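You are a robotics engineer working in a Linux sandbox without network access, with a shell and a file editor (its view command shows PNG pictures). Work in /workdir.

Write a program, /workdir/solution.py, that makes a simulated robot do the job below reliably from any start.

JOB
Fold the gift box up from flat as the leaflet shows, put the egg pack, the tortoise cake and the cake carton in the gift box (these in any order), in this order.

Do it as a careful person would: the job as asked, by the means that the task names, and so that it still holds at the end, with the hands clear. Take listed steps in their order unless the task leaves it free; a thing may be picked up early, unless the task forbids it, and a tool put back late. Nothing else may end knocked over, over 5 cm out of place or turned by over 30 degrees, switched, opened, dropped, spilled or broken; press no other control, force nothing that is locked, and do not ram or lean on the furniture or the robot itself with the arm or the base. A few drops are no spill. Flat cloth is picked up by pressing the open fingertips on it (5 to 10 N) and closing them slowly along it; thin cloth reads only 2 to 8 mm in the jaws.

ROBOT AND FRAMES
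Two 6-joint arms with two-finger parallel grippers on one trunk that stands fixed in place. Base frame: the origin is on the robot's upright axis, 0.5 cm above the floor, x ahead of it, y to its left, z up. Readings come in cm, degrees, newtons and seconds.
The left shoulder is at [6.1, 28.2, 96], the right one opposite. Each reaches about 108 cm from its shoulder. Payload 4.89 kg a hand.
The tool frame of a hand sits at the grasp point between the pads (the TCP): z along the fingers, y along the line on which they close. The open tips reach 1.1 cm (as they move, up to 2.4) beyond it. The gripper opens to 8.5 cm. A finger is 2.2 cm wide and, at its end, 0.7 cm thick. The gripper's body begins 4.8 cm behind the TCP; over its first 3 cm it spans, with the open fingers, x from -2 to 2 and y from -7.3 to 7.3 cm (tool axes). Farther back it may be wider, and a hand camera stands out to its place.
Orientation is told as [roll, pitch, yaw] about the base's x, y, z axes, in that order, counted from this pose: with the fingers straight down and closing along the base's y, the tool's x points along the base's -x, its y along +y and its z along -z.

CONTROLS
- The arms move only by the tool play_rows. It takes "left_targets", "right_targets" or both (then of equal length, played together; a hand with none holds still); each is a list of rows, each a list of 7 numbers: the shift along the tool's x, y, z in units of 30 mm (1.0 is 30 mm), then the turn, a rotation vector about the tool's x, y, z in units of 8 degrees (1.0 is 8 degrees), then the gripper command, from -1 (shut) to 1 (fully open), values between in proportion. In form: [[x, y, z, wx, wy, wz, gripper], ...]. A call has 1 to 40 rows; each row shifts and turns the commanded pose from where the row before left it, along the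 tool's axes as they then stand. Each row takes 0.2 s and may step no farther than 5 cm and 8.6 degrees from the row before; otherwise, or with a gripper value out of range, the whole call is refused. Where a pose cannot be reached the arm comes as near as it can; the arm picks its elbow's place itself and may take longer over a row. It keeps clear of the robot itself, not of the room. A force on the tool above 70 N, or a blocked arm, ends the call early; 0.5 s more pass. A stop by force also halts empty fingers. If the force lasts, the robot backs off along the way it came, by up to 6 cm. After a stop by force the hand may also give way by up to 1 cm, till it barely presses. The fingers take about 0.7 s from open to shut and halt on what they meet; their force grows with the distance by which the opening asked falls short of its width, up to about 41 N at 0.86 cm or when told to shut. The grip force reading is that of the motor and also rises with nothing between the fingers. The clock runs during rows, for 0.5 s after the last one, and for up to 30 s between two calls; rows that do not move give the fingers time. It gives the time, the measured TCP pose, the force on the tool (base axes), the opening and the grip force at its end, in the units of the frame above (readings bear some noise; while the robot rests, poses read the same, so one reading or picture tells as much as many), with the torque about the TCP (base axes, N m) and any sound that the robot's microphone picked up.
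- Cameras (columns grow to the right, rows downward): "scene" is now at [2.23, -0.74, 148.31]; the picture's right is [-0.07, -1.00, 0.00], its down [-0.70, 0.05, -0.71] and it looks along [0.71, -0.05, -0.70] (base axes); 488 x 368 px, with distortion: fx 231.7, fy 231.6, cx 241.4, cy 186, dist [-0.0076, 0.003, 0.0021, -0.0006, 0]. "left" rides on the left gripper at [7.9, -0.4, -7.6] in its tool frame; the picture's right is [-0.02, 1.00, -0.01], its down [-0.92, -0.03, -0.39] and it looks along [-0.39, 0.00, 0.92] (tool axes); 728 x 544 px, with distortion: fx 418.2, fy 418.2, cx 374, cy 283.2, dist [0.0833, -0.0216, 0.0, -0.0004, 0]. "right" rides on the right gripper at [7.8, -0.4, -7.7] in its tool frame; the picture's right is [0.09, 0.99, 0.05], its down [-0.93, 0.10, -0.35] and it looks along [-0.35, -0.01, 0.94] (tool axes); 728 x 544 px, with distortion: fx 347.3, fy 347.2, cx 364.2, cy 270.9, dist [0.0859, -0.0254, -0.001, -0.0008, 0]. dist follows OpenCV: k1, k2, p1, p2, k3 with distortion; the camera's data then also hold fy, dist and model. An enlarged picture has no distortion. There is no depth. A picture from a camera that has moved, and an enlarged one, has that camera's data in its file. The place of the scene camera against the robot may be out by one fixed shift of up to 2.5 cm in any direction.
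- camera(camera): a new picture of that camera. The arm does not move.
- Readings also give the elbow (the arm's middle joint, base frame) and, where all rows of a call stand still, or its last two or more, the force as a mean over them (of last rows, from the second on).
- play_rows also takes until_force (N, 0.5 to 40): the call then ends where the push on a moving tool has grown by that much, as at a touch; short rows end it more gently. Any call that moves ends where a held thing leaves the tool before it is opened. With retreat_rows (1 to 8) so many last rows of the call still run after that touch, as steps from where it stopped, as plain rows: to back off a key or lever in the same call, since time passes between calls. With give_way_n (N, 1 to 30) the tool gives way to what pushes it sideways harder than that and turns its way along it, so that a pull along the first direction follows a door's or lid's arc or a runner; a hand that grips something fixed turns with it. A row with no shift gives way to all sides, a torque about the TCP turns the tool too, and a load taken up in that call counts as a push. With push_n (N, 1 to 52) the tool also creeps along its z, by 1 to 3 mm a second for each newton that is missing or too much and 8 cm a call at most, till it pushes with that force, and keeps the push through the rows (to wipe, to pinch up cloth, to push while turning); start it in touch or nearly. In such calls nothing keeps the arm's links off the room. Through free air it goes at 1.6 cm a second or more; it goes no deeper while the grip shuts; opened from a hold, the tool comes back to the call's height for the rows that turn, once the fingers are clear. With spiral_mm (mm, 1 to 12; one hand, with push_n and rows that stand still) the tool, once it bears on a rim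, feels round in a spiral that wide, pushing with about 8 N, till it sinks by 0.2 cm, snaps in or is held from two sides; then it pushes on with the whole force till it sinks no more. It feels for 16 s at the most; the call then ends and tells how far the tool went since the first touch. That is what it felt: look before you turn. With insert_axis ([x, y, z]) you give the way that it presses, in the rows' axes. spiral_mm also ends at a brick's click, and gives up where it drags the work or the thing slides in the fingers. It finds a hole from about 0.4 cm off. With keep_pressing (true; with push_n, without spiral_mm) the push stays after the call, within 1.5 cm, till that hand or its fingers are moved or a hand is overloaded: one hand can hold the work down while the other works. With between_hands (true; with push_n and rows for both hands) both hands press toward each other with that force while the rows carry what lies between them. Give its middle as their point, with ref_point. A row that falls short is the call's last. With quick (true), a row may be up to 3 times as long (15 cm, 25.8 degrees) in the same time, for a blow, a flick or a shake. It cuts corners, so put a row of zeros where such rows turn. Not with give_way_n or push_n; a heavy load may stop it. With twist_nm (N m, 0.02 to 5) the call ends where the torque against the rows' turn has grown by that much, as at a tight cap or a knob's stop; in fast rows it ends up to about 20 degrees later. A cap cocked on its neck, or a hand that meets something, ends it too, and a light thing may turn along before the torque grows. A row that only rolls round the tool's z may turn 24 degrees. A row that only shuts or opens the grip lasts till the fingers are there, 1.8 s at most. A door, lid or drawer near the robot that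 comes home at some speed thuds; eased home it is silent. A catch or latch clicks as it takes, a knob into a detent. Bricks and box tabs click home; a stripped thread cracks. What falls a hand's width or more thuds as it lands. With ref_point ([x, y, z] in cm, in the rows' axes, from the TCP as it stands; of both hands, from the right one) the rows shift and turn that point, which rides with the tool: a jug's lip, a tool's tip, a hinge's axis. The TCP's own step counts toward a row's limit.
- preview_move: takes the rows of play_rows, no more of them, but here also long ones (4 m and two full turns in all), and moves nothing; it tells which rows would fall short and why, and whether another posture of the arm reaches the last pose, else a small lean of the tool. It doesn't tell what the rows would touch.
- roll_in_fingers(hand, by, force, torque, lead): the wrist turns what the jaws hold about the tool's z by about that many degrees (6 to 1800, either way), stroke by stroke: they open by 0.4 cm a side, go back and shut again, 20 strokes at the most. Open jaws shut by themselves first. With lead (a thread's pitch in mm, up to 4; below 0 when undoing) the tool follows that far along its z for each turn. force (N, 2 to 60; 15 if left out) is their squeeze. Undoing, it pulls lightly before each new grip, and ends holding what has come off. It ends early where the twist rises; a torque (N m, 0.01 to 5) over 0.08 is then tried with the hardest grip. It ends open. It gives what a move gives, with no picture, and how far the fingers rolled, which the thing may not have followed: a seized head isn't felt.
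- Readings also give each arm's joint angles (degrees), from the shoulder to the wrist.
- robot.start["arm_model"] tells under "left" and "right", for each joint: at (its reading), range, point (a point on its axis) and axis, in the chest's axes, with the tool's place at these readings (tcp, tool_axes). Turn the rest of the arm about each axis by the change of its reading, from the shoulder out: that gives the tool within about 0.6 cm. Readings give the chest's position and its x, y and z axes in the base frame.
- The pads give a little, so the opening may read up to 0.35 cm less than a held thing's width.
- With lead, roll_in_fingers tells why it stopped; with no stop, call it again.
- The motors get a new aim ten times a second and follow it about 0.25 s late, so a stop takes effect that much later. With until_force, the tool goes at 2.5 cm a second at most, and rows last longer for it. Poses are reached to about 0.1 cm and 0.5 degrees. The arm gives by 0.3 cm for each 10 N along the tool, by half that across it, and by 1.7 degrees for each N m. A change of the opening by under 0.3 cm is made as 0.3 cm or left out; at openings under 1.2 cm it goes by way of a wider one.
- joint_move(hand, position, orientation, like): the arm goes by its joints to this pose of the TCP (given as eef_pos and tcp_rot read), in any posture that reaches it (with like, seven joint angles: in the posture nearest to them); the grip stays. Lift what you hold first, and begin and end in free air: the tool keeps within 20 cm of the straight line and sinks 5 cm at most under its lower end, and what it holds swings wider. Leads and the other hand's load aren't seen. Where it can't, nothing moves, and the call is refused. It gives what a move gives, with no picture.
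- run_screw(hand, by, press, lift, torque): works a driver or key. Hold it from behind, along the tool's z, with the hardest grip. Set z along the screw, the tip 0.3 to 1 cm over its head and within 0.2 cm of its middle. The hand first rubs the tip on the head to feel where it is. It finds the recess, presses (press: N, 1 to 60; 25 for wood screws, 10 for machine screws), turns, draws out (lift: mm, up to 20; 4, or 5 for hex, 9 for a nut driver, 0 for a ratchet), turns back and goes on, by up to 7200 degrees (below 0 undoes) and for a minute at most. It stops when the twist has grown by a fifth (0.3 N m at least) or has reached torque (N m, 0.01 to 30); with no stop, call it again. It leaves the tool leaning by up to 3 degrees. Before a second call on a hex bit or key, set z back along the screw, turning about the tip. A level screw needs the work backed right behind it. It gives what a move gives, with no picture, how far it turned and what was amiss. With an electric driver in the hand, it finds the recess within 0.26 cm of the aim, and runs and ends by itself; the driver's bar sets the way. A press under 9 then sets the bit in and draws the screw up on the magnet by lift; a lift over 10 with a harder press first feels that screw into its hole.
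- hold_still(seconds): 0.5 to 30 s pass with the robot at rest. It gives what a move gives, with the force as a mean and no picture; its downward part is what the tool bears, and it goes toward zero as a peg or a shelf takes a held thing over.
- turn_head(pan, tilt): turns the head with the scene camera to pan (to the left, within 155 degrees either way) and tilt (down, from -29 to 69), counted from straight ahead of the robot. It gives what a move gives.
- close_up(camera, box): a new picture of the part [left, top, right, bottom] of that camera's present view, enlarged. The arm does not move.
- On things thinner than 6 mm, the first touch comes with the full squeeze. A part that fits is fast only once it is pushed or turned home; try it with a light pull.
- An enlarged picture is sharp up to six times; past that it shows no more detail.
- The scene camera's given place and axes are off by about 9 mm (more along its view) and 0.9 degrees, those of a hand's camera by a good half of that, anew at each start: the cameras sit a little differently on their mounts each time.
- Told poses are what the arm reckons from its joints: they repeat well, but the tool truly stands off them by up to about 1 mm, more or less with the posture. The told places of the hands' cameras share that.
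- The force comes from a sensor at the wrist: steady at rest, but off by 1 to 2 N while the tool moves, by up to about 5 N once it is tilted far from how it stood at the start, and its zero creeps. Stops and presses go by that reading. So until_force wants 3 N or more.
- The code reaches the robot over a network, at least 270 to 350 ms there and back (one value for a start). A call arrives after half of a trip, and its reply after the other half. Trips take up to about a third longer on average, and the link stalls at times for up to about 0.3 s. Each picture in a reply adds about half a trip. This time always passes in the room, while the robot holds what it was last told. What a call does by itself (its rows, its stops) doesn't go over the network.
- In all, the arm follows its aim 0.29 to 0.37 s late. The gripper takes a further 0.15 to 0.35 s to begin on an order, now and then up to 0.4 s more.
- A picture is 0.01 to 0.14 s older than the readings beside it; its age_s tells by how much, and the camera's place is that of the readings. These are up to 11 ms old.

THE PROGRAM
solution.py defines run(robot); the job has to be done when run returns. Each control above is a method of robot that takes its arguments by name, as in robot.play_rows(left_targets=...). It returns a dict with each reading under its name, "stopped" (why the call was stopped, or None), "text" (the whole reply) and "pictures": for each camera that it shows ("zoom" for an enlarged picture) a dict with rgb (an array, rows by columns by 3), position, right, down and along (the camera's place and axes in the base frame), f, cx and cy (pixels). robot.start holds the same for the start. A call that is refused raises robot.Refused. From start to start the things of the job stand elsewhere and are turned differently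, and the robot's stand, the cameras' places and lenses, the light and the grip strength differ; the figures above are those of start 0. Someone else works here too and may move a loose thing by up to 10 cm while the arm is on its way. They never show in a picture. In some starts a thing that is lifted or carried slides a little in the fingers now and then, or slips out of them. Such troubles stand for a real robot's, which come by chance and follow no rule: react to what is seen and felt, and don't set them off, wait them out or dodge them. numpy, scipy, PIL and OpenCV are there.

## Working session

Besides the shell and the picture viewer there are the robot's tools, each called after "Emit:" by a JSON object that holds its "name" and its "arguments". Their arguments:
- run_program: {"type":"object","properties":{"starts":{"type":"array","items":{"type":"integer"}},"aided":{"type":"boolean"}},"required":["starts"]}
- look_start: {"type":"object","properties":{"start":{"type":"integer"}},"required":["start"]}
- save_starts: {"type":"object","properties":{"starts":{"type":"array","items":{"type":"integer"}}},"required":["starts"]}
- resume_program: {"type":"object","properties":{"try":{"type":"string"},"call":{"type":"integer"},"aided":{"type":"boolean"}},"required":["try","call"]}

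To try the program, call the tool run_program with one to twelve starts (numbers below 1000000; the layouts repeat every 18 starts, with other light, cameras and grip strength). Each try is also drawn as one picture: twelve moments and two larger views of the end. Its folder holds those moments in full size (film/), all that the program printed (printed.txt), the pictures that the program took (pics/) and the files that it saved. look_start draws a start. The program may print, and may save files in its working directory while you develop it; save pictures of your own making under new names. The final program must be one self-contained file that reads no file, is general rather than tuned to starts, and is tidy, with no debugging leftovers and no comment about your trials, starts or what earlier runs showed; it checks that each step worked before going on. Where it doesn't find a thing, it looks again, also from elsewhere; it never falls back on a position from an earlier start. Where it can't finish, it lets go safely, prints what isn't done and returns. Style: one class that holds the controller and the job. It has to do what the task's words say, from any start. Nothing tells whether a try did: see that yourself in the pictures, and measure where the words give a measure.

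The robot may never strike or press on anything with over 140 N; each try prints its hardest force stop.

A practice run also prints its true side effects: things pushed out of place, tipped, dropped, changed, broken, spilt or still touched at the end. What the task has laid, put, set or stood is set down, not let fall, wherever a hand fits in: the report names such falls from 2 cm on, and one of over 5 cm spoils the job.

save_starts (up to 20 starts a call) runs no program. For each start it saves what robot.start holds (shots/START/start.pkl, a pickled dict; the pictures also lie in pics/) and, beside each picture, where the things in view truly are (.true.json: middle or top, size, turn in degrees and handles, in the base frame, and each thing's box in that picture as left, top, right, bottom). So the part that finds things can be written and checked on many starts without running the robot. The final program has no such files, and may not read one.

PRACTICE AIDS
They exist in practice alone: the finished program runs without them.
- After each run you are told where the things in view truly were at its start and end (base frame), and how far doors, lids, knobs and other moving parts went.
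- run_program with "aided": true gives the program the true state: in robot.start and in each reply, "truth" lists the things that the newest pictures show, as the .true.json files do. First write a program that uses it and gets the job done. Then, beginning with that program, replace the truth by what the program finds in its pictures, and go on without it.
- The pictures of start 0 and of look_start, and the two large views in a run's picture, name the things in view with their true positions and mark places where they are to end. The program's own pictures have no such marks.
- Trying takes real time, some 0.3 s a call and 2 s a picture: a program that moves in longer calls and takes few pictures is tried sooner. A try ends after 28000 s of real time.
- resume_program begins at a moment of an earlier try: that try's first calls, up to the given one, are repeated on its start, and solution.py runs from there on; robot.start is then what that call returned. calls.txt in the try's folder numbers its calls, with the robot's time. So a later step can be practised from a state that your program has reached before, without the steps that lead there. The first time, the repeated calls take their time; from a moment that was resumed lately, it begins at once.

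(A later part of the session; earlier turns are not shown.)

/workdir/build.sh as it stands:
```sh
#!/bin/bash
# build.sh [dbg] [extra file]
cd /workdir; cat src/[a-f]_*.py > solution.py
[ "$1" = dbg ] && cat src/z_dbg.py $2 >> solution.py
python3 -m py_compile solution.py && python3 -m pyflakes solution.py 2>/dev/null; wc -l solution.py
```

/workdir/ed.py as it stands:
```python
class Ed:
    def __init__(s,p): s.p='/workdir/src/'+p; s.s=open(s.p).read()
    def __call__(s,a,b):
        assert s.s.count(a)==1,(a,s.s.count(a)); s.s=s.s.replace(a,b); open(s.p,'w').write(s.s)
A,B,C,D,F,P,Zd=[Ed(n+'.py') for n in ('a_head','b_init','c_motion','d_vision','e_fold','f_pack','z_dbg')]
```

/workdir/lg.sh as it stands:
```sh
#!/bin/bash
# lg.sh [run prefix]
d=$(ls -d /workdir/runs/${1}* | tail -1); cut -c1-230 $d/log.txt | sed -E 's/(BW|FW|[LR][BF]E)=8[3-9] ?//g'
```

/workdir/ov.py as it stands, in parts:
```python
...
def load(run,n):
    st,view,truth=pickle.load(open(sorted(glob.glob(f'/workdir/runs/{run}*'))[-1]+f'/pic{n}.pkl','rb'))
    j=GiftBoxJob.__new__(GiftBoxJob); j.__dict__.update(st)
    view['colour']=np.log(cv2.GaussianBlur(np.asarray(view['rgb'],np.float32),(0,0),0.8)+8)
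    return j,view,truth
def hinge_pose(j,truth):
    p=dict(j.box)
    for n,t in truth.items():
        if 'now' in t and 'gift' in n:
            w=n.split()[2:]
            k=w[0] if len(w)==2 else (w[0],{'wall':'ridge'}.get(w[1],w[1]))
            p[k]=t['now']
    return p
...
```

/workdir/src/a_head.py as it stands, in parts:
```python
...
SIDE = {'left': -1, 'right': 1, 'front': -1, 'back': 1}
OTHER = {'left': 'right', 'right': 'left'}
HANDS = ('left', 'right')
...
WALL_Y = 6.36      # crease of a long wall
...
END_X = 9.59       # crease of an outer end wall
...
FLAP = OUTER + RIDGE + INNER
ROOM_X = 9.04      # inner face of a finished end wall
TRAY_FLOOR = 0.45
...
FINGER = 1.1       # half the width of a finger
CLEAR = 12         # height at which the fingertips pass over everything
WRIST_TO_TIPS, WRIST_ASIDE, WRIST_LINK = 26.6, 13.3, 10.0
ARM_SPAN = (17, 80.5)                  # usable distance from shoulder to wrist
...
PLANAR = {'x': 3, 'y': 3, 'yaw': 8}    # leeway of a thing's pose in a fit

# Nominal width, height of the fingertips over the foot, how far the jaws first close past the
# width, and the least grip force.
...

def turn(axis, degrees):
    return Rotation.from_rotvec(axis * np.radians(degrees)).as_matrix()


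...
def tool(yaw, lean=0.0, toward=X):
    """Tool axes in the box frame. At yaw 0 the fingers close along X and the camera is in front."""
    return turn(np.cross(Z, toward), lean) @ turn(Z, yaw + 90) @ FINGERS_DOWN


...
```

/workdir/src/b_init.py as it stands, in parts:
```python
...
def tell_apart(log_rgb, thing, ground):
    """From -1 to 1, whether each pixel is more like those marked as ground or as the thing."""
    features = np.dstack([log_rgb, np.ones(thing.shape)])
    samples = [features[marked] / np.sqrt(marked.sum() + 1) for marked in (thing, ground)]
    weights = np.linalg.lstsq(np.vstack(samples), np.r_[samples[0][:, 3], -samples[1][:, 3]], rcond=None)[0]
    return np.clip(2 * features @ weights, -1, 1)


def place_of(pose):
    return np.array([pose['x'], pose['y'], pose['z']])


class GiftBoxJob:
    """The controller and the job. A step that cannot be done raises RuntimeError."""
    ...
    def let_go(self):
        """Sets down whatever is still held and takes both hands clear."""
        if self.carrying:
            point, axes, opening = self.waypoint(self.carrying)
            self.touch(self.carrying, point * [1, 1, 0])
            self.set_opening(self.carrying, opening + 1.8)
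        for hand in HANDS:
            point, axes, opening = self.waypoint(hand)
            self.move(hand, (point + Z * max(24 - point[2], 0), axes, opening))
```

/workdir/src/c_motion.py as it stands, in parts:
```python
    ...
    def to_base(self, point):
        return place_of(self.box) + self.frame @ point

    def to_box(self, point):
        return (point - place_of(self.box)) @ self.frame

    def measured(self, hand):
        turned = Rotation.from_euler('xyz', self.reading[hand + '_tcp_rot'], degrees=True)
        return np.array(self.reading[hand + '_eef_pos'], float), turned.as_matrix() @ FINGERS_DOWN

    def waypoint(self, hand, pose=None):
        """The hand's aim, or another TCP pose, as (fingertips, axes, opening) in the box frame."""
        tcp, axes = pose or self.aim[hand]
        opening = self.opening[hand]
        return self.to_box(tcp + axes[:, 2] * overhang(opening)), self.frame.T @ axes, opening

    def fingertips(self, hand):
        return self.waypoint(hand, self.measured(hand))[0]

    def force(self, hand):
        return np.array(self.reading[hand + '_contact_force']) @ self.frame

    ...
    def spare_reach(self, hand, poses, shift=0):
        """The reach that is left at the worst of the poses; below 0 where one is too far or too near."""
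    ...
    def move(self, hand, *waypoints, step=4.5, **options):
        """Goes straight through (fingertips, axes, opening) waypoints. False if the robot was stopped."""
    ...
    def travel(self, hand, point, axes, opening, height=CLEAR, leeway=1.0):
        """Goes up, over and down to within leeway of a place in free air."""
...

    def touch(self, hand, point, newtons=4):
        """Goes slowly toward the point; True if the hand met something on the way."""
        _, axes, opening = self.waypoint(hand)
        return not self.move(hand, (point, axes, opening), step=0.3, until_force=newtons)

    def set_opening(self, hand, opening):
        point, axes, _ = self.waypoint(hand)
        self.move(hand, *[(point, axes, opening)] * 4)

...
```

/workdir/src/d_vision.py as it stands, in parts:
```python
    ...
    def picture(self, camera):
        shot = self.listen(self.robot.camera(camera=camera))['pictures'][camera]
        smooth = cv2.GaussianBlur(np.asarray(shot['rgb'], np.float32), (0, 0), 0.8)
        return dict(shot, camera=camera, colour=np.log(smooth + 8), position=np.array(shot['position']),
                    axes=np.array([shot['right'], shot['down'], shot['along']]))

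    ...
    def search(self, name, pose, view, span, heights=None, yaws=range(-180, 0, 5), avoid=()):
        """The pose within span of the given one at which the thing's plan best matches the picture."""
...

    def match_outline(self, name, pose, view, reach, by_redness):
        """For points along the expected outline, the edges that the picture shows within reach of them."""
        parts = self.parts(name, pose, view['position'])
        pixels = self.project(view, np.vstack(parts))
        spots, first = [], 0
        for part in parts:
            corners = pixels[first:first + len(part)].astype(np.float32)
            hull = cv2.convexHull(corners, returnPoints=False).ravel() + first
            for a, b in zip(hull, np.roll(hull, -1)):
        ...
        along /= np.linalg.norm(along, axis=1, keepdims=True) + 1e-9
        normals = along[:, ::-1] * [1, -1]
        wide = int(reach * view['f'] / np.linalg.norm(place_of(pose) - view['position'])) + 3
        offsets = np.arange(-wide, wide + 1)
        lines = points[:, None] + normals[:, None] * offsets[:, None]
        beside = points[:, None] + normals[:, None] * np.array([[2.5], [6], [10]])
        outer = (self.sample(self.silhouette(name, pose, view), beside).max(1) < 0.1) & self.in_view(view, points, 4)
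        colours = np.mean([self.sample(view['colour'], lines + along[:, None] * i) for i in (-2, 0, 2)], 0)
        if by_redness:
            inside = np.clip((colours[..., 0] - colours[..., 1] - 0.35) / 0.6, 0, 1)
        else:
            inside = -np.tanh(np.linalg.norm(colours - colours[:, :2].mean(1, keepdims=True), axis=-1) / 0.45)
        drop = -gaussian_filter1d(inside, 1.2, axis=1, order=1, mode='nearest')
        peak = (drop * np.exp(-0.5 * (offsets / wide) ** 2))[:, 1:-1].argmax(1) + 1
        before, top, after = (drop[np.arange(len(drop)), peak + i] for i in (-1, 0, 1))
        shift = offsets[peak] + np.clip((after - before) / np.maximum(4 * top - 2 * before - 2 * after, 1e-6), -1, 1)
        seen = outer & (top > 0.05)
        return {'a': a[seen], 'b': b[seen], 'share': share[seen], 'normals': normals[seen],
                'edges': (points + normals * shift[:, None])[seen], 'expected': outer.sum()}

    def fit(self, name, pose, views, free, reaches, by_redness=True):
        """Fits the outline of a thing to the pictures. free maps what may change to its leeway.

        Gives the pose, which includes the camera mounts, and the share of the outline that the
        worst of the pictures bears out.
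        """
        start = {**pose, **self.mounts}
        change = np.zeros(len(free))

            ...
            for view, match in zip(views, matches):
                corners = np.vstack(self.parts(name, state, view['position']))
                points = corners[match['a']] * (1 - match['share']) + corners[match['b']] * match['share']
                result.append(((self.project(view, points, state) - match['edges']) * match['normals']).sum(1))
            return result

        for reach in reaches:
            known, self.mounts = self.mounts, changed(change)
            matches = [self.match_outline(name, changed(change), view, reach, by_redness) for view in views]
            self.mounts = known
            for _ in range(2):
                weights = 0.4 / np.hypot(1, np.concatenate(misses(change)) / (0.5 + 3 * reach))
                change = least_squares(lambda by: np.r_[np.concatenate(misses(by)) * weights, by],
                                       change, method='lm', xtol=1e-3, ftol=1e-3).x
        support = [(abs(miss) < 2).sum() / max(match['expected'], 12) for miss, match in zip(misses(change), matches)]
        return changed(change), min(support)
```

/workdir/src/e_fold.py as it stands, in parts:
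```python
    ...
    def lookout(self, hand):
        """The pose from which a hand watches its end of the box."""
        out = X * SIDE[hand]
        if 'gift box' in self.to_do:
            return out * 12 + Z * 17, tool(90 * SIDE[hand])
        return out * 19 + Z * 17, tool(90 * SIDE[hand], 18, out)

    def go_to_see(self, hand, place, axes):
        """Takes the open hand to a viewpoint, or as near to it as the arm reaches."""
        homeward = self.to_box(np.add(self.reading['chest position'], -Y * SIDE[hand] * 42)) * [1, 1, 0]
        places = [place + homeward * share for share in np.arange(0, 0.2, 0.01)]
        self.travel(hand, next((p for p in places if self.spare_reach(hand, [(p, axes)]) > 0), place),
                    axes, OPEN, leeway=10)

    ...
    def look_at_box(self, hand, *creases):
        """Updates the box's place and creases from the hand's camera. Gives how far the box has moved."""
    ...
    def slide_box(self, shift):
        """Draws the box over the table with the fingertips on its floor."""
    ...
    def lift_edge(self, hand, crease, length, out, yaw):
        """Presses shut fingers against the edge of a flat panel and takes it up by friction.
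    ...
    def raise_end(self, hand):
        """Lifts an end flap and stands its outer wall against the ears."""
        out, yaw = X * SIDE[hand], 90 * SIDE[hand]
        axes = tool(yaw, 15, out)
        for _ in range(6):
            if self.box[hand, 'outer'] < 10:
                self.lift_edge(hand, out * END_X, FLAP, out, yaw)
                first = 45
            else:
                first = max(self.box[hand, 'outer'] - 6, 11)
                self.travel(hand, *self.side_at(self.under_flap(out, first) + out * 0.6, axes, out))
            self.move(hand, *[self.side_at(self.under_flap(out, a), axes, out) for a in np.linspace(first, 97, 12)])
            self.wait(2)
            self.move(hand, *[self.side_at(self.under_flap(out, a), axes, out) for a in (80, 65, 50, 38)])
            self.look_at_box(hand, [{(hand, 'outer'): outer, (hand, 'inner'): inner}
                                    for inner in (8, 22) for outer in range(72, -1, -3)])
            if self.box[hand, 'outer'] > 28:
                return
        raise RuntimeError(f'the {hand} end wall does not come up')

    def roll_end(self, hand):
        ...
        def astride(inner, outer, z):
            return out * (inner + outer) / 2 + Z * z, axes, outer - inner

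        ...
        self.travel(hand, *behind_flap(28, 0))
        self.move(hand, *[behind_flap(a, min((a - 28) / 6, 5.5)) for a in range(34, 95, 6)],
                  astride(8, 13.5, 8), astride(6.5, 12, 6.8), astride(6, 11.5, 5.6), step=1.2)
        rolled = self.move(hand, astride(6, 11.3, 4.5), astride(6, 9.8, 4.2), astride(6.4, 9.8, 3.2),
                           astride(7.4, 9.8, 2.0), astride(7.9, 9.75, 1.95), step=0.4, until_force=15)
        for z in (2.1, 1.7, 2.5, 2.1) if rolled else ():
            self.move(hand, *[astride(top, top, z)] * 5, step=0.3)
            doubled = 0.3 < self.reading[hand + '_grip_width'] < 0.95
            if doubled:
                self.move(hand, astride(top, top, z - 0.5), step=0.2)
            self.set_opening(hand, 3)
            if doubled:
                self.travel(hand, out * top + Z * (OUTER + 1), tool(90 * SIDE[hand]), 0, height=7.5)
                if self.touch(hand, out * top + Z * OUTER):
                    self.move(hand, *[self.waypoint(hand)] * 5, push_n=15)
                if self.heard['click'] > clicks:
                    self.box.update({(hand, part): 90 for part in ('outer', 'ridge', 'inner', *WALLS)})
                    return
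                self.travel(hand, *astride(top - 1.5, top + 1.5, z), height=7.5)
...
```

Emit:
{"name": "resume_program", "arguments": {"try": "030_start17", "call": 208, "aided": true}}

```text
start 17: the program ran to its end; ended at 626 s after 62 calls; force stops 0; side effects: none; picture: runs/031_start17/film.png
truly, at the start (base frame, cm): gift box middle [59.8, -19.8, 74.4], turned -83.0 degrees; egg pack middle [66.4, 16.6, 77.4], turned -122.0 degrees; gift box inside top [60.2, -19.8, 74.5], turned -83.0 degrees; tortoise cake middle [56.6, 16.1, 76.0], turned 60.0 degrees; cake carton middle [47.8, 18.0, 76.8], turned -171.0 degrees; sweets tray middle [57.0, 17.0, 75.0], turned -100.0 degrees; gift box front wall middle [51.0, -21.0, 74.4], turned to 0.0 degrees (shut 90.0, open 0.0); gift box right front ear middle [52.7, -33.0, 74.4], turned to 0.0 degrees (shut 90.0, open 0.0); gift box right outer wall middle [61.4, -31.9, 74.4], turned to 0.0 degrees (shut 90.0, open 0.0); gift box right wall top middle [61.8, -34.7, 74.4], turned to 0.0 degrees (shut 90.0, open 0.0); gift box right inner wall middle [62.1, -37.5, 74.4], turned to 0.0 degrees (shut 90.0, open 0.0); gift box left front ear middle [49.6, -8.9, 74.4], turned to 0.0 degrees (shut 90.0, open 0.0); gift box left inner wall middle [57.5, -2.1, 74.4], turned to 0.0 degrees (shut 90.0, open 0.0); gift box left outer wall middle [58.3, -7.7, 74.4], turned to 0.0 degrees (shut 90.0, open 0.0); gift box back wall middle [68.7, -18.7, 74.4], turned to 0.0 degrees (shut 90.0, open 0.0); gift box right back ear middle [70.1, -30.7, 74.4], turned to 0.0 degrees (shut 90.0, open 0.0)
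truly, at the end (base frame, cm): gift box middle [60.7, -21.3, 74.4], turned -83.0 degrees; egg pack middle [60.4, -15.0, 77.2], turned 7.0 degrees; gift box inside top [61.1, -21.2, 74.5], turned -83.0 degrees; tortoise cake middle [56.8, 16.2, 76.0], turned 62.0 degrees; cake carton middle [61.2, -27.6, 76.5], turned -173.0 degrees; sweets tray middle [57.0, 17.0, 75.0], turned -100.0 degrees; gift box right wall top middle [61.9, -30.6, 79.6], turned to 88.6 degrees (shut 90.0, open 0.0); gift box right outer wall middle [61.9, -30.8, 77.0], turned to 89.5 degrees (shut 90.0, open 0.0); gift box right inner wall middle [61.8, -30.3, 77.1], turned to 90.6 degrees (shut 90.0, open 0.0); gift box back wall middle [67.0, -20.4, 77.0], turned to 89.3 degrees (shut 90.0, open 0.0); gift box front wall middle [54.3, -22.1, 77.0], turned to 89.3 degrees (shut 90.0, open 0.0); gift box left wall top middle [59.4, -12.0, 79.6], turned to 88.5 degrees (shut 90.0, open 0.0); gift box left outer wall middle [59.4, -11.7, 77.0], turned to 89.5 degrees (shut 90.0, open 0.0); gift box left back ear middle [63.0, -11.5, 76.9], turned to 89.6 degrees (shut 90.0, open 0.0); gift box left inner wall middle [59.5, -12.2, 77.1], turned to 90.7 degrees (shut 90.0, open 0.0); gift box left front ear middle [55.9, -12.4, 76.9], turned to 89.6 degrees (shut 90.0, open 0.0)
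truly, parts that move: gift box front wall turns from 90 (shut) to 0 (open) degrees: 0 at the start, 0 to 89.3 on the way, 89.3 at the end; gift box right front ear turns from 90 (shut) to 0 (open) degrees: 0 at the start, 0 to 95.4 on the way, 89.6 at the end; gift box right outer wall turns from 90 (shut) to 0 (open) degrees: 0 at the start, 0 to 90.9 on the way, 89.5 at the end; gift box right wall top turns from 90 (shut) to 0 (open) degrees: 0 at the start, 0 to 101.2 on the way, 88.6 at the end; gift box right inner wall turns from 90 (shut) to 0 (open) degrees: 0 at the start, 0 to 105.3 on the way, 90.6 at the end; gift box left front ear turns from 90 (shut) to 0 (open) degrees: 0 at the start, 0 to 90 on the way, 89.6 at the end; gift box left inner wall turns from 90 (shut) to 0 (open) degrees: 0 at the start, -0.6 to 105.9 on the way, 90.7 at the end; gift box left outer wall turns from 90 (shut) to 0 (open) degrees: 0 at the start, 0 to 90.5 on the way, 89.5 at the end
```

```bash
cd /workdir; ./lg.sh | grep -v "wait@\|search" | head -70
```

```text
210  522      fit tortoise cake left err=(-0.03,0.04,-0.03) yaw-49.8 q=0.92 scale=0.92
212  526      grip (6.09, 0.1) ask 5.10 5.08 0.1 tips (-37.78,0.74,0.61)
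213  528      grip (5.08, 0.1) ask 4.55 4.61 0.6 tips (-37.78,0.74,0.63)
213  528 sq 0.25 w 4.80 4.61 0.6 [0.88, 0.47, -0.2] (-37.78,0.74,0.63) tor(-37.9,0.7,0.5)y143t0
214  530   held 4.61 0.5 [0.94, 0.47, -0.16] (-37.78,0.74,0.63) tor(-37.9,0.7,0.5)y143t0
215  532   held 4.61 0.2 [0.95, 0.44, -0.15] (-37.78,0.74,0.63) tor(-37.9,0.7,0.5)y143t0
216  534   held 4.61 0.2 [0.95, 0.43, -0.13] (-37.78,0.74,0.63) tor(-37.9,0.7,0.5)y143t0
219  538   up 4.64 0.8 [0.86, 0.8, -0.84] (-37.79,0.73,2.09) tor(-37.8,0.7,1.8)y144t0
221  542   shaken 4.64 0.6 [0.57, 0.85, -0.66] (-37.80,0.69,2.07) tor(-37.9,0.6,1.8)y144t0
223  546      grip (4.61, 0.5) ask 6.10 6.12 0.1 tips (-37.75,0.71,0.68)
225  548      fit tortoise cake left err=(-0.07,0.01,-0.03) yaw-50.2 q=0.87 scale=0.92
227  552      grip (6.12, 0.0) ask 5.10 5.08 0.1 tips (-37.75,0.73,0.65)
228  554      grip (5.08, 0.1) ask 4.40 4.49 0.7 tips (-37.75,0.74,0.63)
228  554 sq 0.4 w 4.80 4.49 0.7 [0.33, 0.64, -0.58] (-37.75,0.74,0.63) tor(-37.8,0.7,0.5)y144t0
229  556   held 4.44 0.8 [0.36, 0.6, -0.56] (-37.75,0.74,0.63) tor(-37.8,0.7,0.5)y144t0
230  558   held 4.44 1.0 [0.34, 0.6, -0.53] (-37.75,0.74,0.63) tor(-37.9,0.7,0.5)y144t0
231  560   held 4.44 0.6 [0.36, 0.61, -0.53] (-37.75,0.74,0.63) tor(-37.9,0.7,0.5)y144t0
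234  564   up 4.44 1.1 [1.23, 0.74, -1.32] (-37.76,0.75,2.12) tor(-37.8,0.7,2.0)y144t0
236  568   shaken 4.44 0.9 [0.71, 1.21, -0.63] (-37.80,0.77,2.12) tor(-37.9,0.7,2.0)y144t0
238  571      grip (4.44, 1.0) ask 6.10 6.12 0.1 tips (-37.78,0.81,0.71)
240  573      fit tortoise cake left err=(0.04,0.03,-0.03) yaw-51.6 q=0.85 scale=0.92
242  577      grip (6.12, 0.1) ask 5.10 5.12 0.1 tips (-37.77,0.78,0.66)
243  579      grip (5.12, 0.1) ask 4.25 4.32 1.9 tips (-37.78,0.79,0.62)
243  579 sq 0.55 w 4.80 4.32 1.9 [0.71, 0.93, -0.7] (-37.78,0.79,0.62) tor(-37.9,0.7,0.5)y145t0
244  581   held 4.32 1.4 [0.74, 0.92, -0.67] (-37.77,0.78,0.62) tor(-37.9,0.7,0.5)y145t0
245  583   held 4.32 1.0 [0.75, 0.9, -0.69] (-37.78,0.79,0.62) tor(-37.9,0.7,0.5)y145t0
246  585   held 4.32 1.5 [0.75, 0.91, -0.67] (-37.78,0.79,0.62) tor(-37.9,0.7,0.5)y145t0
249  589   up 4.32 1.5 [0.77, 0.78, -1.28] (-37.75,0.79,2.09) tor(-37.9,0.7,1.9)y145t0
251  593   shaken 4.32 1.6 [1.07, 1.52, -0.44] (-37.77,0.79,2.12) tor(-37.9,0.7,2.0)y145t0
253  596      grip (4.32, 1.8) ask 6.10 6.09 0.1 tips (-37.77,0.81,0.67)
255  599      fit tortoise cake left err=(-0.01,-0.03,-0.03) yaw-52.3 q=0.89 scale=0.92
257  603      grip (6.09, 0.1) ask 5.09 5.08 0.1 tips (-37.77,0.83,0.67)
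258  606      grip (5.08, 0.1) ask 4.09 4.17 3.1 tips (-37.79,0.81,0.67)
258  606 sq 0.7 w 4.79 4.17 3.1 [0.47, 0.69, 0.09] (-37.79,0.81,0.67) tor(-37.9,0.8,0.5)y145t0
259  607   held 4.17 2.9 [0.5, 0.71, -0.36] (-37.79,0.81,0.67) tor(-37.9,0.8,0.4)y145t0
260  609   held 4.17 2.9 [0.57, 0.7, -0.35] (-37.79,0.81,0.67) tor(-37.9,0.8,0.4)y145t0
261  611   held 4.17 3.4 [0.6, 0.68, -0.36] (-37.79,0.81,0.67) tor(-37.9,0.8,0.5)y145t0
264  616   up 4.17 3.1 [0.73, 0.86, -1.74] (-37.76,0.83,2.17) tor(-37.9,0.8,2.0)y145t0
266  619   shaken 4.17 2.9 [0.87, 0.79, -0.47] (-37.76,0.82,2.13) tor(-37.9,0.8,1.9)y145t0
268  623      grip (4.17, 2.7) ask 6.09 6.12 0.1 tips (-37.80,0.84,0.69)
270  625      fit tortoise cake left err=(0.01,0.03,-0.03) yaw-52.2 q=0.89 scale=0.92
```

```bash
cd /workdir && cat > t3.py <<'E'
import sys,glob,re
from ov import *
def err(j,p,t): return np.r_[((place_of(p)-[*t['centre'][:2],0])@j.frame)[:2],(p['yaw']-t['yaw']+90)%180-90]
out=[]
for run,ns in (('025',(22,33,41,53,61,71,79,89,101,113,121,146)),('030',(111,119,144,160,184,200,236))):
    for n in ns:
        j,v,t=load(run,n); p=hinge_pose(j,t); p['x']+=0.3; p['y']-=0.3
        p,q=j.fit('gift box',p,[v],PLANAR,(1.2,0.5,0.25)); out.append(f"{n}:{'%.2f,%.2f,%.1f'%tuple(err(j,p,t['gift box']))} q{q:.2f}")
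print(' | '.join(out))
out=[]
for n,name in ((174,'egg pack'),(174,'tortoise cake'),(194,'egg pack'),(210,'tortoise cake'),(176,'cake carton'),(178,'cake carton')):
    j,v,t=load('030',n); t=t[name]; p={'x':t['centre'][0]+.1,'y':t['centre'][1],'z':t['foot_top_z'][0],'yaw':t['yaw'],'scale':0.95}
    p,q=j.fit(name,p,[v],{**PLANAR,'scale':.1},(0.45,0.25)); out.append(f"{n}:{'%.2f,%.2f,%.1f'%tuple(err(j,p,t))} s{p['scale']:.3f} q{q:.2f}")
print(' | '.join(out))
E
python3 t3.py; cp src/d_vision.py /tmp/d_vision.bak; python3 - <<'E'
from ed import *
D("inside = np.clip((colours[..., 0] - colours[..., 1] - 0.35) / 0.6, 0, 1)","inside = tell_apart(colours, np.outer(outer, offsets < -wide / 3), np.outer(outer, offsets > wide / 3)) / 2")
E
python3 t3.py
```

```text
22:0.05,-0.02,0.2 q0.99 | 33:0.06,0.00,0.3 q0.97 | 41:0.04,-0.01,0.4 q0.92 | 53:-0.03,0.05,0.2 q0.91 | 61:0.05,-0.02,0.3 q0.93 | 71:-0.02,0.05,0.1 q0.98 | 79:0.00,0.09,0.2 q0.89 | 89:0.00,0.05,0.3 q0.85 | 101:-0.00,0.00,0.3 q0.88 | 113:0.03,0.07,0.3 q0.81 | 121:0.01,0.05,0.3 q0.99 | 146:0.01,0.01,0.2 q0.97 | 111:0.03,0.05,0.4 q0.83 | 119:0.00,0.04,-0.6 q0.99 | 144:-0.02,0.01,0.3 q0.97 | 160:0.05,0.03,0.3 q0.83 | 184:0.23,0.06,0.4 q0.63 | 200:0.30,0.02,0.3 q0.65 | 236:0.26,0.01,0.3 q0.80
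174:0.07,-0.20,0.3 s0.971 q1.00 | 174:-0.03,0.15,-0.4 s0.912 q1.00 | 194:-0.14,0.19,0.1 s0.964 q0.99 | 210:-0.05,0.04,-0.8 s0.918 q0.87 | 176:0.01,0.10,0.0 s0.950 q0.00 | 178:0.01,0.10,0.0 s0.950 q0.00
22:0.01,-0.03,0.2 q0.98 | 33:0.01,0.01,0.3 q0.97 | 41:-0.00,-0.00,0.4 q0.88 | 53:-0.08,0.05,0.3 q0.90 | 61:0.01,-0.01,0.2 q0.93 | 71:-0.07,0.06,0.0 q0.94 | 79:0.02,0.11,0.3 q0.72 | 89:0.02,0.08,0.5 q0.81 | 101:0.01,0.02,0.4 q0.82 | 113:0.05,0.11,0.4 q0.77 | 121:-0.04,0.05,0.3 q0.97 | 146:-0.03,0.01,0.2 q0.95 | 111:0.05,0.08,0.4 q0.76 | 119:-0.04,0.03,-0.7 q0.95 | 144:-0.04,0.00,0.3 q0.95 | 160:0.07,0.05,0.3 q0.77 | 184:0.12,0.05,0.4 q0.77 | 200:0.16,0.05,0.2 q0.62 | 236:0.22,0.06,0.1 q0.70
174:0.06,-0.16,0.7 s0.961 q1.00 | 174:-0.03,0.16,-0.4 s0.923 q1.00 | 194:-0.15,0.20,0.1 s0.958 q1.00 | 210:0.05,0.06,-1.7 s0.940 q0.96 | 176:-0.10,0.02,-0.1 s0.986 q1.00 | 178:-0.08,0.01,-0.1 s0.994 q0.99
```

```bash
cd /workdir && cp /tmp/d_vision.bak src/d_vision.py && python3 - <<'E'
from ed import *
D("def match_outline(self, name, pose, view, reach, by_redness):","def match_outline(self, name, pose, view, reach):")
D("        if by_redness:","        if name == 'gift box':")
D("inside = -np.tanh(np.linalg.norm(colours - colours[:, :2].mean(1, keepdims=True), axis=-1) / 0.45)","inside = tell_apart(colours, np.outer(outer, offsets < -wide / 3), np.outer(outer, offsets > wide / 3)) / 2")
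D("free, reaches, by_redness=True):","free, reaches):")
D("view, reach, by_redness) for view","view, reach) for view")
F('''                self.lift_edge(hand, out * END_X, FLAP, out, yaw)
''','''                for _ in range(2):  # the first lift curls the edge up for the second to get hold of
                    self.lift_edge(hand, out * END_X, FLAP, out, yaw)
''')
F('''            if doubled:
                self.move(hand, astride(top, top, z - 0.5), step=0.2)
''','')
i=A.s.index("# Nominal width"); k=A.s.index("def turn(")
A(A.s[i:k],'''# Nominal width, how far the jaws first close past it, the least grip force, and the heights of
# the fingertips over the table when they take the sweet and when they leave it in the box.
SWEETS = {
    'cake carton': {'width': 5.0, 'squeeze': 0.5, 'force': 5, 'take': 1.7, 'leave': 1.35},
    'egg pack': {'width': 5.1, 'squeeze': 0.5, 'force': 5, 'take': 1.6, 'leave': 1.25},
    'tortoise cake': {'width': 5.1, 'squeeze': 0.6, 'force': 0.8, 'take': 0.25, 'leave': 0.35},
}


''')
A("WRIST_TO_TIPS,","CARRY = 7.3        # height at which a sweet passes over the walls and the other sweets\nWRIST_TO_TIPS,")
B('''        """Sets down whatever is still held and takes both hands clear."""
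        if self.carrying:
            point, axes, opening = self.waypoint(self.carrying)
            self.touch(self.carrying, point * [1, 1, 0])
            self.set_opening(self.carrying, opening + 1.8)
        for hand in HANDS:
            point, axes, opening = self.waypoint(hand)
            self.move(hand, (point + Z * max(24 - point[2], 0), axes, opening))
''','''        """Puts back whatever is still held and takes both hands clear."""
        if self.carrying:
            self.put_back(*self.carrying)
        for hand in HANDS:
            self.rise(hand, 24)
''')
C('''    def touch(''','''    def rise(self, hand, height):
        point, axes, opening = self.waypoint(hand)
        self.move(hand, (point + Z * max(height - point[2], 0), axes, opening), step=2.5)

    def touch(''')
E
cat > src/f_pack.py <<'E'

    # ------------------------------------------------------------------ packing

    def pack_sweets(self):
        """Puts the carton and the eggs at the two ends of the box and the cake between them."""
        for hand in HANDS:
            self.go_to_see(hand, *self.lookout(hand))
        hand = next((hand for hand in HANDS if self.look_around(hand, 'cake carton')), None)
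        if hand is None:
            raise RuntimeError('the sweets were not found')
        near = X * SIDE[hand]
        far_end = [(-near * 4 + Z, tool(0)), (-near * 4 + Z * 9, tool(0))]
        for name, end in (('cake carton', -near), ('egg pack', near), ('tortoise cake', None)):
            for _ in range(8):
                if name == 'cake carton' and self.spare_reach(hand, far_end) < 0:
                    self.slide_box(near * max(range(9), key=lambda way: min(self.spare_reach(hand, far_end, near * way), 2)))
                if self.pick(hand, name):
                    if not self.place(hand, name, end):
                        continue
                    if end is not None:
                        self.push_to_end(hand, name, end)
                if self.in_box(name) and self.look_at_sweet(hand, name) and self.in_box(name):
                    self.to_do.remove(name)
                    break

    def foot(self, name):
        return self.to_box(place_of(self.sweets[name])) * [1, 1, 0]

    def width(self, name):
        return SWEETS[name]['width'] * self.sweets[name]['scale']

    def in_box(self, name):
        return name in self.sweets and (abs(self.foot(name)[:2]) < [ROOM_X - 1.7, WALL_Y - 1.7]).all()

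    def spot(self, name, view, around, span):
        """Looks for a sweet in a picture and notes its pose. Only a narrow search goes into the box."""
        avoid = [(self.to_base(X * x), 8) for x in (-5, 0, 5) if span > ROOM_X]
        if name == 'tortoise cake' and 'egg pack' in self.sweets:
            avoid.append((place_of(self.sweets['egg pack']), 4))
        pose = dict(zip('xyz', self.to_base(around + Z * TRAY_FLOOR)), yaw=0, scale=1)
        guess, score = self.search(name, pose, view, span, avoid=avoid)
        pose, support = self.fit(name, guess, [view], {**PLANAR, 'scale': 0.1}, (0.45, 0.25))
        found = score > (0.85 if span > ROOM_X else 0.5) and support > 0.7 and 0.85 < pose['scale'] < 1.15
        if found:
            self.sweets[name] = pose
        return found

    def look_around(self, hand, name):
        """Searches the table on the hand's side of the box, then the box, until the sweet is in view."""
        places = [(np.array([SIDE[hand] * x, y, 0]), 20) for x, y in ((34, -4), (34, 8), (20, 0), (38, -14), (50, 2))]
        for place, span in [(self.foot(name), 20) for _ in range(name in self.sweets)] + places + [(0 * X, 8)]:
            self.go_to_see(hand, place + Z * 20, tool(0))
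            view = self.picture(hand)
            if name in [other for other in self.to_do if self.spot(other, view, place, span)]:
                return True
        return False

    def look_at_sweet(self, hand, name):
        self.go_to_see(hand, self.foot(name) + Z * 10, self.grip_axes(hand, name))
        return self.spot(name, self.picture(hand), self.foot(name), 4)

    def grip_axes(self, hand, name):
        """Fingers across the sweet, with the camera toward the front and away from the box."""
        if name == 'tortoise cake':
            return tool(90 * SIDE[hand])
        middle = 45 * SIDE[hand]
        return tool((self.sweets[name]['yaw'] - self.box['yaw'] - middle) % 180 - 90 + middle)

    def pick(self, hand, name):
        """Takes a sweet from above with a measured squeeze; True if it is held."""
        sweet = SWEETS[name]
        for _ in range(5):
            if name in self.sweets:
                before = self.foot(name)
                if self.look_at_sweet(hand, name):
                    if np.linalg.norm(self.foot(name) - before) < 1:
                        break
                    continue
            if not self.look_around(hand, name):
                return False
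        foot, axes, width = self.foot(name), self.grip_axes(hand, name), self.width(name)
        self.travel(hand, foot + Z * 7.5, axes, width + 1.3, height=0)
        free = self.move(hand, (foot + Z * (sweet['take'] + 0.8), axes, width + 1.3), until_force=4)
        if not free or self.touch(hand, foot + Z * sweet['take']):
            self.rise(hand, self.fingertips(hand)[2] + 0.25)
        if self.fingertips(hand)[2] < sweet['take'] + 1:
            for more in (0, 0.15, 0.3):
                self.set_opening(hand, width + 0.4)
                self.set_opening(hand, width - sweet['squeeze'] - more)
                if self.reading[hand + '_grasp_force'] > sweet['force']:
                    self.carrying = hand, name
                    return True
        self.release(hand, name)
        return False

    def carry(self, hand, name, point, axes):
        """Takes the held sweet high over the point, and notes where it was if it slips out."""
        here, old_axes, opening = self.waypoint(hand)
        height = CARRY + SWEETS[name]['leave']
        return self.move_held(hand, name, (here + Z * (height - here[2]), old_axes, opening),
                              (point + Z * (height - point[2]), axes, opening), step=2)

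    def move_held(self, hand, name, *waypoints, **options):
        """Moves with a sweet. False, and the place noted, if it has slipped out."""
        if self.carrying and not self.move(hand, *waypoints, **options):
            if 'left the tool' in self.reading['stopped'] and self.reading[hand + '_grasp_force'] < SWEETS[name]['force']:
                self.carrying = None
                self.sweets[name].update(zip('xy', self.measured(hand)[0]))
        return bool(self.carrying)

    def set_down(self, hand, name, point, axes):
        """Lowers the held sweet until the fingertips are at the point; False if it is lost or in the way of something."""
        if not (self.carry(hand, name, point, axes)
                and self.move_held(hand, name, (point, axes, self.opening[hand]), until_force=4)):
            return False
        miss = self.fingertips(hand) - point
        return np.linalg.norm(miss[:2]) < 0.8 and miss[2] < 1.6

    def release(self, hand, name):
        self.set_opening(hand, self.width(name) + 0.9)
        self.carrying = None
        self.rise(hand, 9)

    def put_back(self, hand, name):
        self.set_down(hand, name, self.foot(name) + Z * SWEETS[name]['take'], self.grip_axes(hand, name))
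        self.release(hand, name)

    def place(self, hand, name, end):
        """Sets the held sweet on the floor of the box, toward an end or else in the gap; True if it got there."""
        if end is None:
            sides = [self.foot(other)[0] - np.sign(self.foot(other)[0]) * self.width(other) / 2
                     for other in SWEETS if other not in self.to_do]
            spot, axes = X * (sum(sides) / 2 if len(sides) == 2 else 0), self.grip_axes(hand, name)
        else:
            spot, axes = end * (ROOM_X - 2.8 - self.width(name) / 2), tool(0)
        self.carry(hand, name, spot if self.in_box(name) else X * SIDE[hand] * 16, axes)
        for _ in range(2):
            if self.carrying:
                self.look_at_box(OTHER[hand])
            if self.set_down(hand, name, spot + Z * SWEETS[name]['leave'], axes):
                self.release(hand, name)
                self.sweets[name].update(zip('xy', self.to_base(spot)), yaw=self.box['yaw'] + 90)
                return True
        self.put_back(hand, name)
        return False

    def push_to_end(self, hand, name, end):
        """Slides a sweet up to the end wall, where there was no room for a finger."""
        axes, foot, half = tool(90 * SIDE[hand]), self.foot(name), self.width(name) / 2
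        behind, way = foot - end * (half + FINGER) + Z * 0.6, end * (ROOM_X - 0.15 - half - foot @ end)
        self.travel(hand, behind - end * 0.7 + Z * 6.5, axes, 2, height=9)
        if self.move(hand, (behind - end * 0.7, axes, 2), until_force=5):
            self.move(hand, (behind + way, axes, 2), step=0.4, until_force=8)
            self.move(hand, (self.waypoint(hand)[0] - end * 0.8, axes, 2))
            self.sweets[name].update(zip('xy', self.to_base(foot + way)))
        self.rise(hand, 9)


def run(robot):
    GiftBoxJob(robot).run()
E
python3 - <<'E'
from ed import *
Zd("if np.linalg.norm(d) > 0.6 or np.linalg.norm(s.force(hand)) > 20 and 'push_n' not in k:","if (np.linalg.norm(d) > 0.6 or np.linalg.norm(s.force(hand)) > 20) and 'push_n' not in k:")
Zd("pick place push_to_end wait","pick place put_back push_to_end wait")
Zd("VERBOSE = []","VERBOSE = ['roll_end', 'move_held']")
E
./build.sh dbg
```

```text
968 solution.py
```

Emit:
{"name": "run_program", "arguments": {"starts": [0,15], "aided": true}}

```text
start 0: the program ran to its end; ended at 428 s after 173 calls; force stops 0; side effects: none; picture: runs/032_start0/film.png
truly, at the start (base frame, cm): gift box middle [77.0, -18.1, 73.6], turned -76.0 degrees; egg pack middle [85.8, 15.9, 76.8], turned 106.0 degrees; gift box inside top [77.4, -18.0, 73.7], turned -76.0 degrees; tortoise cake middle [77.9, 17.4, 75.3], turned -14.0 degrees; cake carton middle [69.3, 15.1, 75.8], turned 74.0 degrees; sweets tray middle [77.6, 16.2, 74.2], turned -92.0 degrees; gift box front wall middle [68.3, -20.2, 73.6], turned to 0.0 degrees (shut 90.0, open 0.0); gift box left front ear middle [65.6, -8.4, 73.6], turned to 0.0 degrees (shut 90.0, open 0.0)
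truly, at the end (base frame, cm): gift box middle [70.9, -20.9, 73.6], turned -76.0 degrees; egg pack middle [85.8, 15.9, 76.8], turned 106.0 degrees; gift box inside top [71.3, -20.8, 73.7], turned -76.0 degrees; tortoise cake middle [77.9, 17.4, 75.3], turned -14.0 degrees; cake carton middle [69.3, 15.1, 75.8], turned 74.0 degrees; gift box left inner wall middle [68.2, -10.4, 80.0], turned to 26.4 degrees (shut 90.0, open 0.0); gift box right wall top middle [73.3, -30.0, 78.8], turned to 89.4 degrees (shut 90.0, open 0.0); gift box left wall top middle [67.7, -8.6, 77.9], turned to 56.0 degrees (shut 90.0, open 0.0); gift box left back ear middle [72.1, -10.8, 76.2], turned to 85.6 degrees (shut 90.0, open 0.0); gift box left front ear middle [65.0, -12.6, 76.2], turned to 85.5 degrees (shut 90.0, open 0.0); gift box right inner wall middle [73.2, -29.8, 76.3], turned to 90.2 degrees (shut 90.0, open 0.0); gift box right outer wall middle [73.3, -30.2, 76.2], turned to 89.5 degrees (shut 90.0, open 0.0); gift box left outer wall middle [68.1, -10.1, 75.7], turned to 51.3 degrees (shut 90.0, open 0.0); gift box right front ear middle [69.7, -30.9, 76.2], turned to 89.5 degrees (shut 90.0, open 0.0); gift box right back ear middle [76.8, -29.1, 76.2], turned to 89.5 degrees (shut 90.0, open 0.0); gift box front wall middle [64.7, -22.6, 76.2], turned to 87.2 degrees (shut 90.0, open 0.0)
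truly, parts that move: gift box front wall turns from 90 (shut) to 0 (open) degrees: 0 at the start, 0 to 150.1 on the way, 87.2 at the end; gift box left front ear turns from 90 (shut) to 0 (open) degrees: 0 at the start, -28.1 to 144.3 on the way, 85.5 at the end; gift box right outer wall turns from 90 (shut) to 0 (open) degrees: 0 at the start, 0 to 90.9 on the way, 89.5 at the end; gift box right wall top turns from 90 (shut) to 0 (open) degrees: 0 at the start, 0 to 103.3 on the way, 89.4 at the end; gift box right inner wall turns from 90 (shut) to 0 (open) degrees: 0 at the start, 0 to 108 on the way, 90.2 at the end; gift box right front ear turns from 90 (shut) to 0 (open) degrees: 0 at the start, -28.1 to 144.6 on the way, 89.5 at the end; gift box right back ear turns from 90 (shut) to 0 (open) degrees: 0 at the start, -41.7 to 144 on the way, 89.5 at the end; gift box back wall turns from 90 (shut) to 0 (open) degrees: 0 at the start, 0 to 153 on the way, 87.2 at the end
Stopped: the tabs of the left end do not lock
Not done: folding the gift box
Not done: putting the cake carton in the box
Not done: putting the egg pack in the box
Not done: putting the tortoise cake in the box

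start 15: the program ran to its end; ended at 656 s after 272 calls; force stops 3, the hardest at 85 N; side effects: none; picture: runs/032_start15/film.png
truly, at the start (base frame, cm): gift box middle [42.2, -35.9, 73.9], turned -101.0 degrees; egg pack middle [58.1, -1.6, 77.1], turned -75.0 degrees; gift box inside top [42.6, -36.0, 74.0], turned -101.0 degrees; tortoise cake middle [48.8, -2.8, 75.5], turned 159.0 degrees; cake carton middle [39.3, -5.0, 76.0], turned 84.0 degrees; gift box leaflet middle [76.1, -39.1, 87.0], turned -106.0 degrees; gift box right back ear middle [48.5, -49.5, 73.9], turned to 0.0 degrees (shut 90.0, open 0.0); sweets tray middle [49.0, -3.8, 74.4], turned -81.0 degrees; gift box back wall middle [51.0, -37.6, 73.9], turned to 0.0 degrees (shut 90.0, open 0.0); gift box right wall top middle [39.4, -50.7, 73.9], turned to 0.0 degrees (shut 90.0, open 0.0); gift box right outer wall middle [39.9, -47.9, 73.9], turned to 0.0 degrees (shut 90.0, open 0.0); gift box right inner wall middle [38.8, -53.4, 73.9], turned to 0.0 degrees (shut 90.0, open 0.0); gift box left inner wall middle [45.5, -18.4, 73.9], turned to 0.0 degrees (shut 90.0, open 0.0); gift box left wall top middle [45.0, -21.1, 73.9], turned to 0.0 degrees (shut 90.0, open 0.0); gift box left outer wall middle [44.5, -23.9, 73.9], turned to 0.0 degrees (shut 90.0, open 0.0); gift box left front ear middle [35.8, -22.3, 73.9], turned to 0.0 degrees (shut 90.0, open 0.0)
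truly, at the end (base frame, cm): gift box middle [53.0, -31.3, 73.8], turned -100.0 degrees; egg pack middle [54.0, -25.4, 76.9], turned -11.0 degrees; gift box inside top [53.4, -31.4, 73.9], turned -100.0 degrees; tortoise cake middle [53.0, -31.4, 75.3], turned 159.0 degrees; cake carton middle [52.0, -37.7, 75.7], turned 170.0 degrees; gift box right wall top middle [51.3, -40.5, 79.1], turned to 89.2 degrees (shut 90.0, open 0.0); gift box left wall top middle [54.7, -22.1, 79.1], turned to 88.9 degrees (shut 90.0, open 0.0); gift box front wall middle [46.7, -30.1, 76.5], turned to 89.4 degrees (shut 90.0, open 0.0); gift box back wall middle [59.3, -32.5, 76.5], turned to 89.4 degrees (shut 90.0, open 0.0); gift box right inner wall middle [51.4, -40.2, 76.5], turned to 90.0 degrees (shut 90.0, open 0.0); gift box left inner wall middle [54.7, -22.3, 76.5], turned to 91.5 degrees (shut 90.0, open 0.0); gift box right outer wall middle [51.3, -40.7, 76.5], turned to 89.5 degrees (shut 90.0, open 0.0); gift box left outer wall middle [54.7, -21.9, 76.5], turned to 89.5 degrees (shut 90.0, open 0.0); gift box right front ear middle [47.8, -39.9, 76.3], turned to 89.6 degrees (shut 90.0, open 0.0); gift box right back ear middle [54.8, -41.2, 76.3], turned to 89.6 degrees (shut 90.0, open 0.0); gift box left front ear middle [51.2, -21.4, 76.3], turned to 89.6 degrees (shut 90.0, open 0.0)
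truly, parts that move: gift box right back ear turns from 90 (shut) to 0 (open) degrees: 0 at the start, -46.4 to 145.6 on the way, 89.6 at the end; gift box back wall turns from 90 (shut) to 0 (open) degrees: 0 at the start, 0 to 154 on the way, 89.4 at the end; gift box right wall top turns from 90 (shut) to 0 (open) degrees: 0 at the start, 0 to 103.2 on the way, 89.2 at the end; gift box right outer wall turns from 90 (shut) to 0 (open) degrees: 0 at the start, 0 to 90.8 on the way, 89.5 at the end; gift box right inner wall turns from 90 (shut) to 0 (open) degrees: 0 at the start, -0.7 to 106.5 on the way, 90 at the end; gift box left inner wall turns from 90 (shut) to 0 (open) degrees: 0 at the start, 0 to 106.9 on the way, 91.5 at the end; gift box left wall top turns from 90 (shut) to 0 (open) degrees: 0 at the start, 0 to 102 on the way, 88.9 at the end; gift box left outer wall turns from 90 (shut) to 0 (open) degrees: 0 at the start, 0 to 90.5 on the way, 89.5 at the end
```

```bash
cd /workdir; ls -l --time-style=full-iso runs/032*/at1.pkl runs/032*/log.txt | cut -c30-; ./lg.sh 032_start0 | grep -v "wait@" | sed 's/gift box //; s/-> None//' | cut -c1-150
```

```text
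1 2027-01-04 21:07:51.405258789 +0000 runs/032_start0/at1.pkl
7 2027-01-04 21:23:19.546891386 +0000 runs/032_start0/log.txt
1 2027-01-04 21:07:53.415308364 +0000 runs/032_start15/at1.pkl
9 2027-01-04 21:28:07.218292011 +0000 runs/032_start15/log.txt
  1    0      search 1.54
  1    0      fit scene err=(0.82,1.74,2.89) yaw+0.7 q=1.00 
  5    9      search 1.64
  5    9      fit right err=(-0.22,-0.00,-0.19) yaw-0.8 q=1.00 
 15   30      fit left err=(0.01,-0.01,0.05) yaw-0.1 q=0.89 0=-0.02 1=0.29 2=0.68 3=-0.15 4=0.20 5=-0.02 0=-0.30 1=0.25 2=-0.20 3=0.05 4=0.19 5=-0.65
 15   30 calibrate@1  | 
 22   45      fit right err=(-0.01,0.01,0.05) yaw-0.1 q=0.90 
 22   45 pin@15 left  | 
 29   60 lift_edge@22 right -> 0.7 | FW=3
 37   73 lift_edge@29 right -> 2.9 | FW=49
 43   93      fit right err=(-0.01,0.02,0.05) yaw-0.2 q=0.77 front=88.17
 43   93 fold_wall@15 right front  | LFE=-12 RFE=-12
 52  122      fit right err=(0.03,-0.04,0.05) yaw+0.6 q=0.86 front=87.58
 52  122 slide_box@45  | LFE=-12 RFE=-12
 59  136      fit right err=(0.06,0.00,0.05) yaw+0.6 q=0.78 front=85.87
 59  136 pin@52 left  | LFE=-12 RFE=-12
 65  150 lift_edge@59 right -> 9.7 | BW=49 LFE=-12 RFE=-12
 71  170      fit right err=(-0.03,-0.03,0.05) yaw+0.5 q=0.66 front=85.52 back=89.32
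 71  170 fold_wall@52 right back  | BW=90 LBE=-19 LFE=-12 RBE=-19 RFE=-12
 79  184      fit right err=(0.03,0.03,0.05) yaw+0.3 q=0.66 front=85.15 back=89.73
 79  184 pin@71 left  | BW=90 LBE=-19 LFE=-12 RBE=-19 RFE=-12
 89  221      fit right err=(-0.04,0.00,0.05) yaw+0.1 q=0.84 front=83.70 back=86.24
 89  221 fold_ears@79 right  | LBE=-19 LFE=-12 
 97  238      fit left err=(0.02,0.04,0.05) yaw+0.7 q=0.76 front=83.49 back=86.71
 97  238 pin@89 right  | LBE=-19 LFE=-12 
107  275      fit left err=(0.04,0.10,0.05) yaw+0.8 q=0.96 front=84.28 back=86.83
107  275 fold_ears@97 left  | 
113  288 lift_edge@107 left -> 2.2 | LWT=3 
120  301 lift_edge@113 left -> 2.0 | LIW=10 LOW=26 LWT=15 
125  311      fit left err=(0.03,0.07,0.05) yaw+0.8 q=0.97 front=83.85 back=86.09 outer=47.79 inner=9.38
125  311 raise_end@107 left  | LIW=2 LOW=48 LWT=6 
133  329      fit right err=(0.05,0.06,0.05) yaw-0.4 q=0.92 front=83.93 back=85.46
133  329 pin@125 left  | LIW=2 LOW=41 LWT=6 
140  343 lift_edge@133 right -> 0.9 | LIW=2 LOW=41 LWT=6 RIW=1 RWT=3
147  356 lift_edge@140 right -> 1.6 | LIW=2 LOW=41 LWT=6 RIW=11 ROW=25 RWT=16
152  366      fit right err=(-0.04,0.04,0.05) yaw+0.6 q=0.93 front=83.81 back=84.82 outer=46.75 inner=12.78
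152  366 raise_end@133 right  | LIW=2 LOW=41 LWT=6 RIW=4 ROW=48 RWT=7
154  376        mv (8.7,-0.0,5.6) w 5.52 0.1 F (1,-0,2) LIW=2 LOW=41 LWT=6 RBE=96 RFE=95 RIW=15 ROW=91 RWT=73
155  379        mv (8.8,-0.0,1.9) w 1.8 0.4 F (-2,-1,1) LIW=2 LOW=41 LWT=6 RBE=90 RFE=91 RIW=57 ROW=90 RWT=103
156  382        mv (9.4,-0.0,2.2) w 0.64 40.6 F (-0,-2,1) LIW=2 LOW=41 LWT=6 RBE=90 RFE=90 RIW=108 ROW=90 RWT=72
157  384      grip (0.64, 40.6) ask 3.00 2.99 0.1 tips (9.36,0.01,2.10)
159  390 !! heard click, click
160  392        mv (9.3,0.0,5.3) w 0.0 31.2 F (-0,-3,15) LIW=2 LOW=40 LWT=6 RBE=90 RFE=90 RIW=90 ROW=90 RWT=89
160  392 roll_end@152 right  | LIW=2 LOW=40 LWT=6 RBE=90 RFE=90 RIW=90 ROW=90 RWT=89
168  408      fit left err=(0.04,0.05,0.05) yaw+0.9 q=0.98 front=86.39 back=88.11 outer=42.40 inner=6.20
168  408 pin@160 right  | LIW=2 LOW=40 LWT=6 RBE=90 RFE=90 RIW=90 ROW=90 RWT=89
170  418        mv (-8.7,-0.0,5.6) w 5.48 0.1 F (-0,1,2) LBE=90 LFE=90 LIW=13 LOW=90 LWT=74 RBE=90 RFE=90 RIW=90 ROW=90 RWT=89
171  421 !! STOP stopped in row 13 (left hand): the held thing left the tool; the commanded pose is now the measured one
171  421        mv (-8.8,-0.0,1.9) w 1.85 0.6 F (1,1,1) LBE=90 LFE=90 LIW=56 LOW=90 LWT=104 RBE=90 RFE=90 RIW=90 ROW=90 RWT=89
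```

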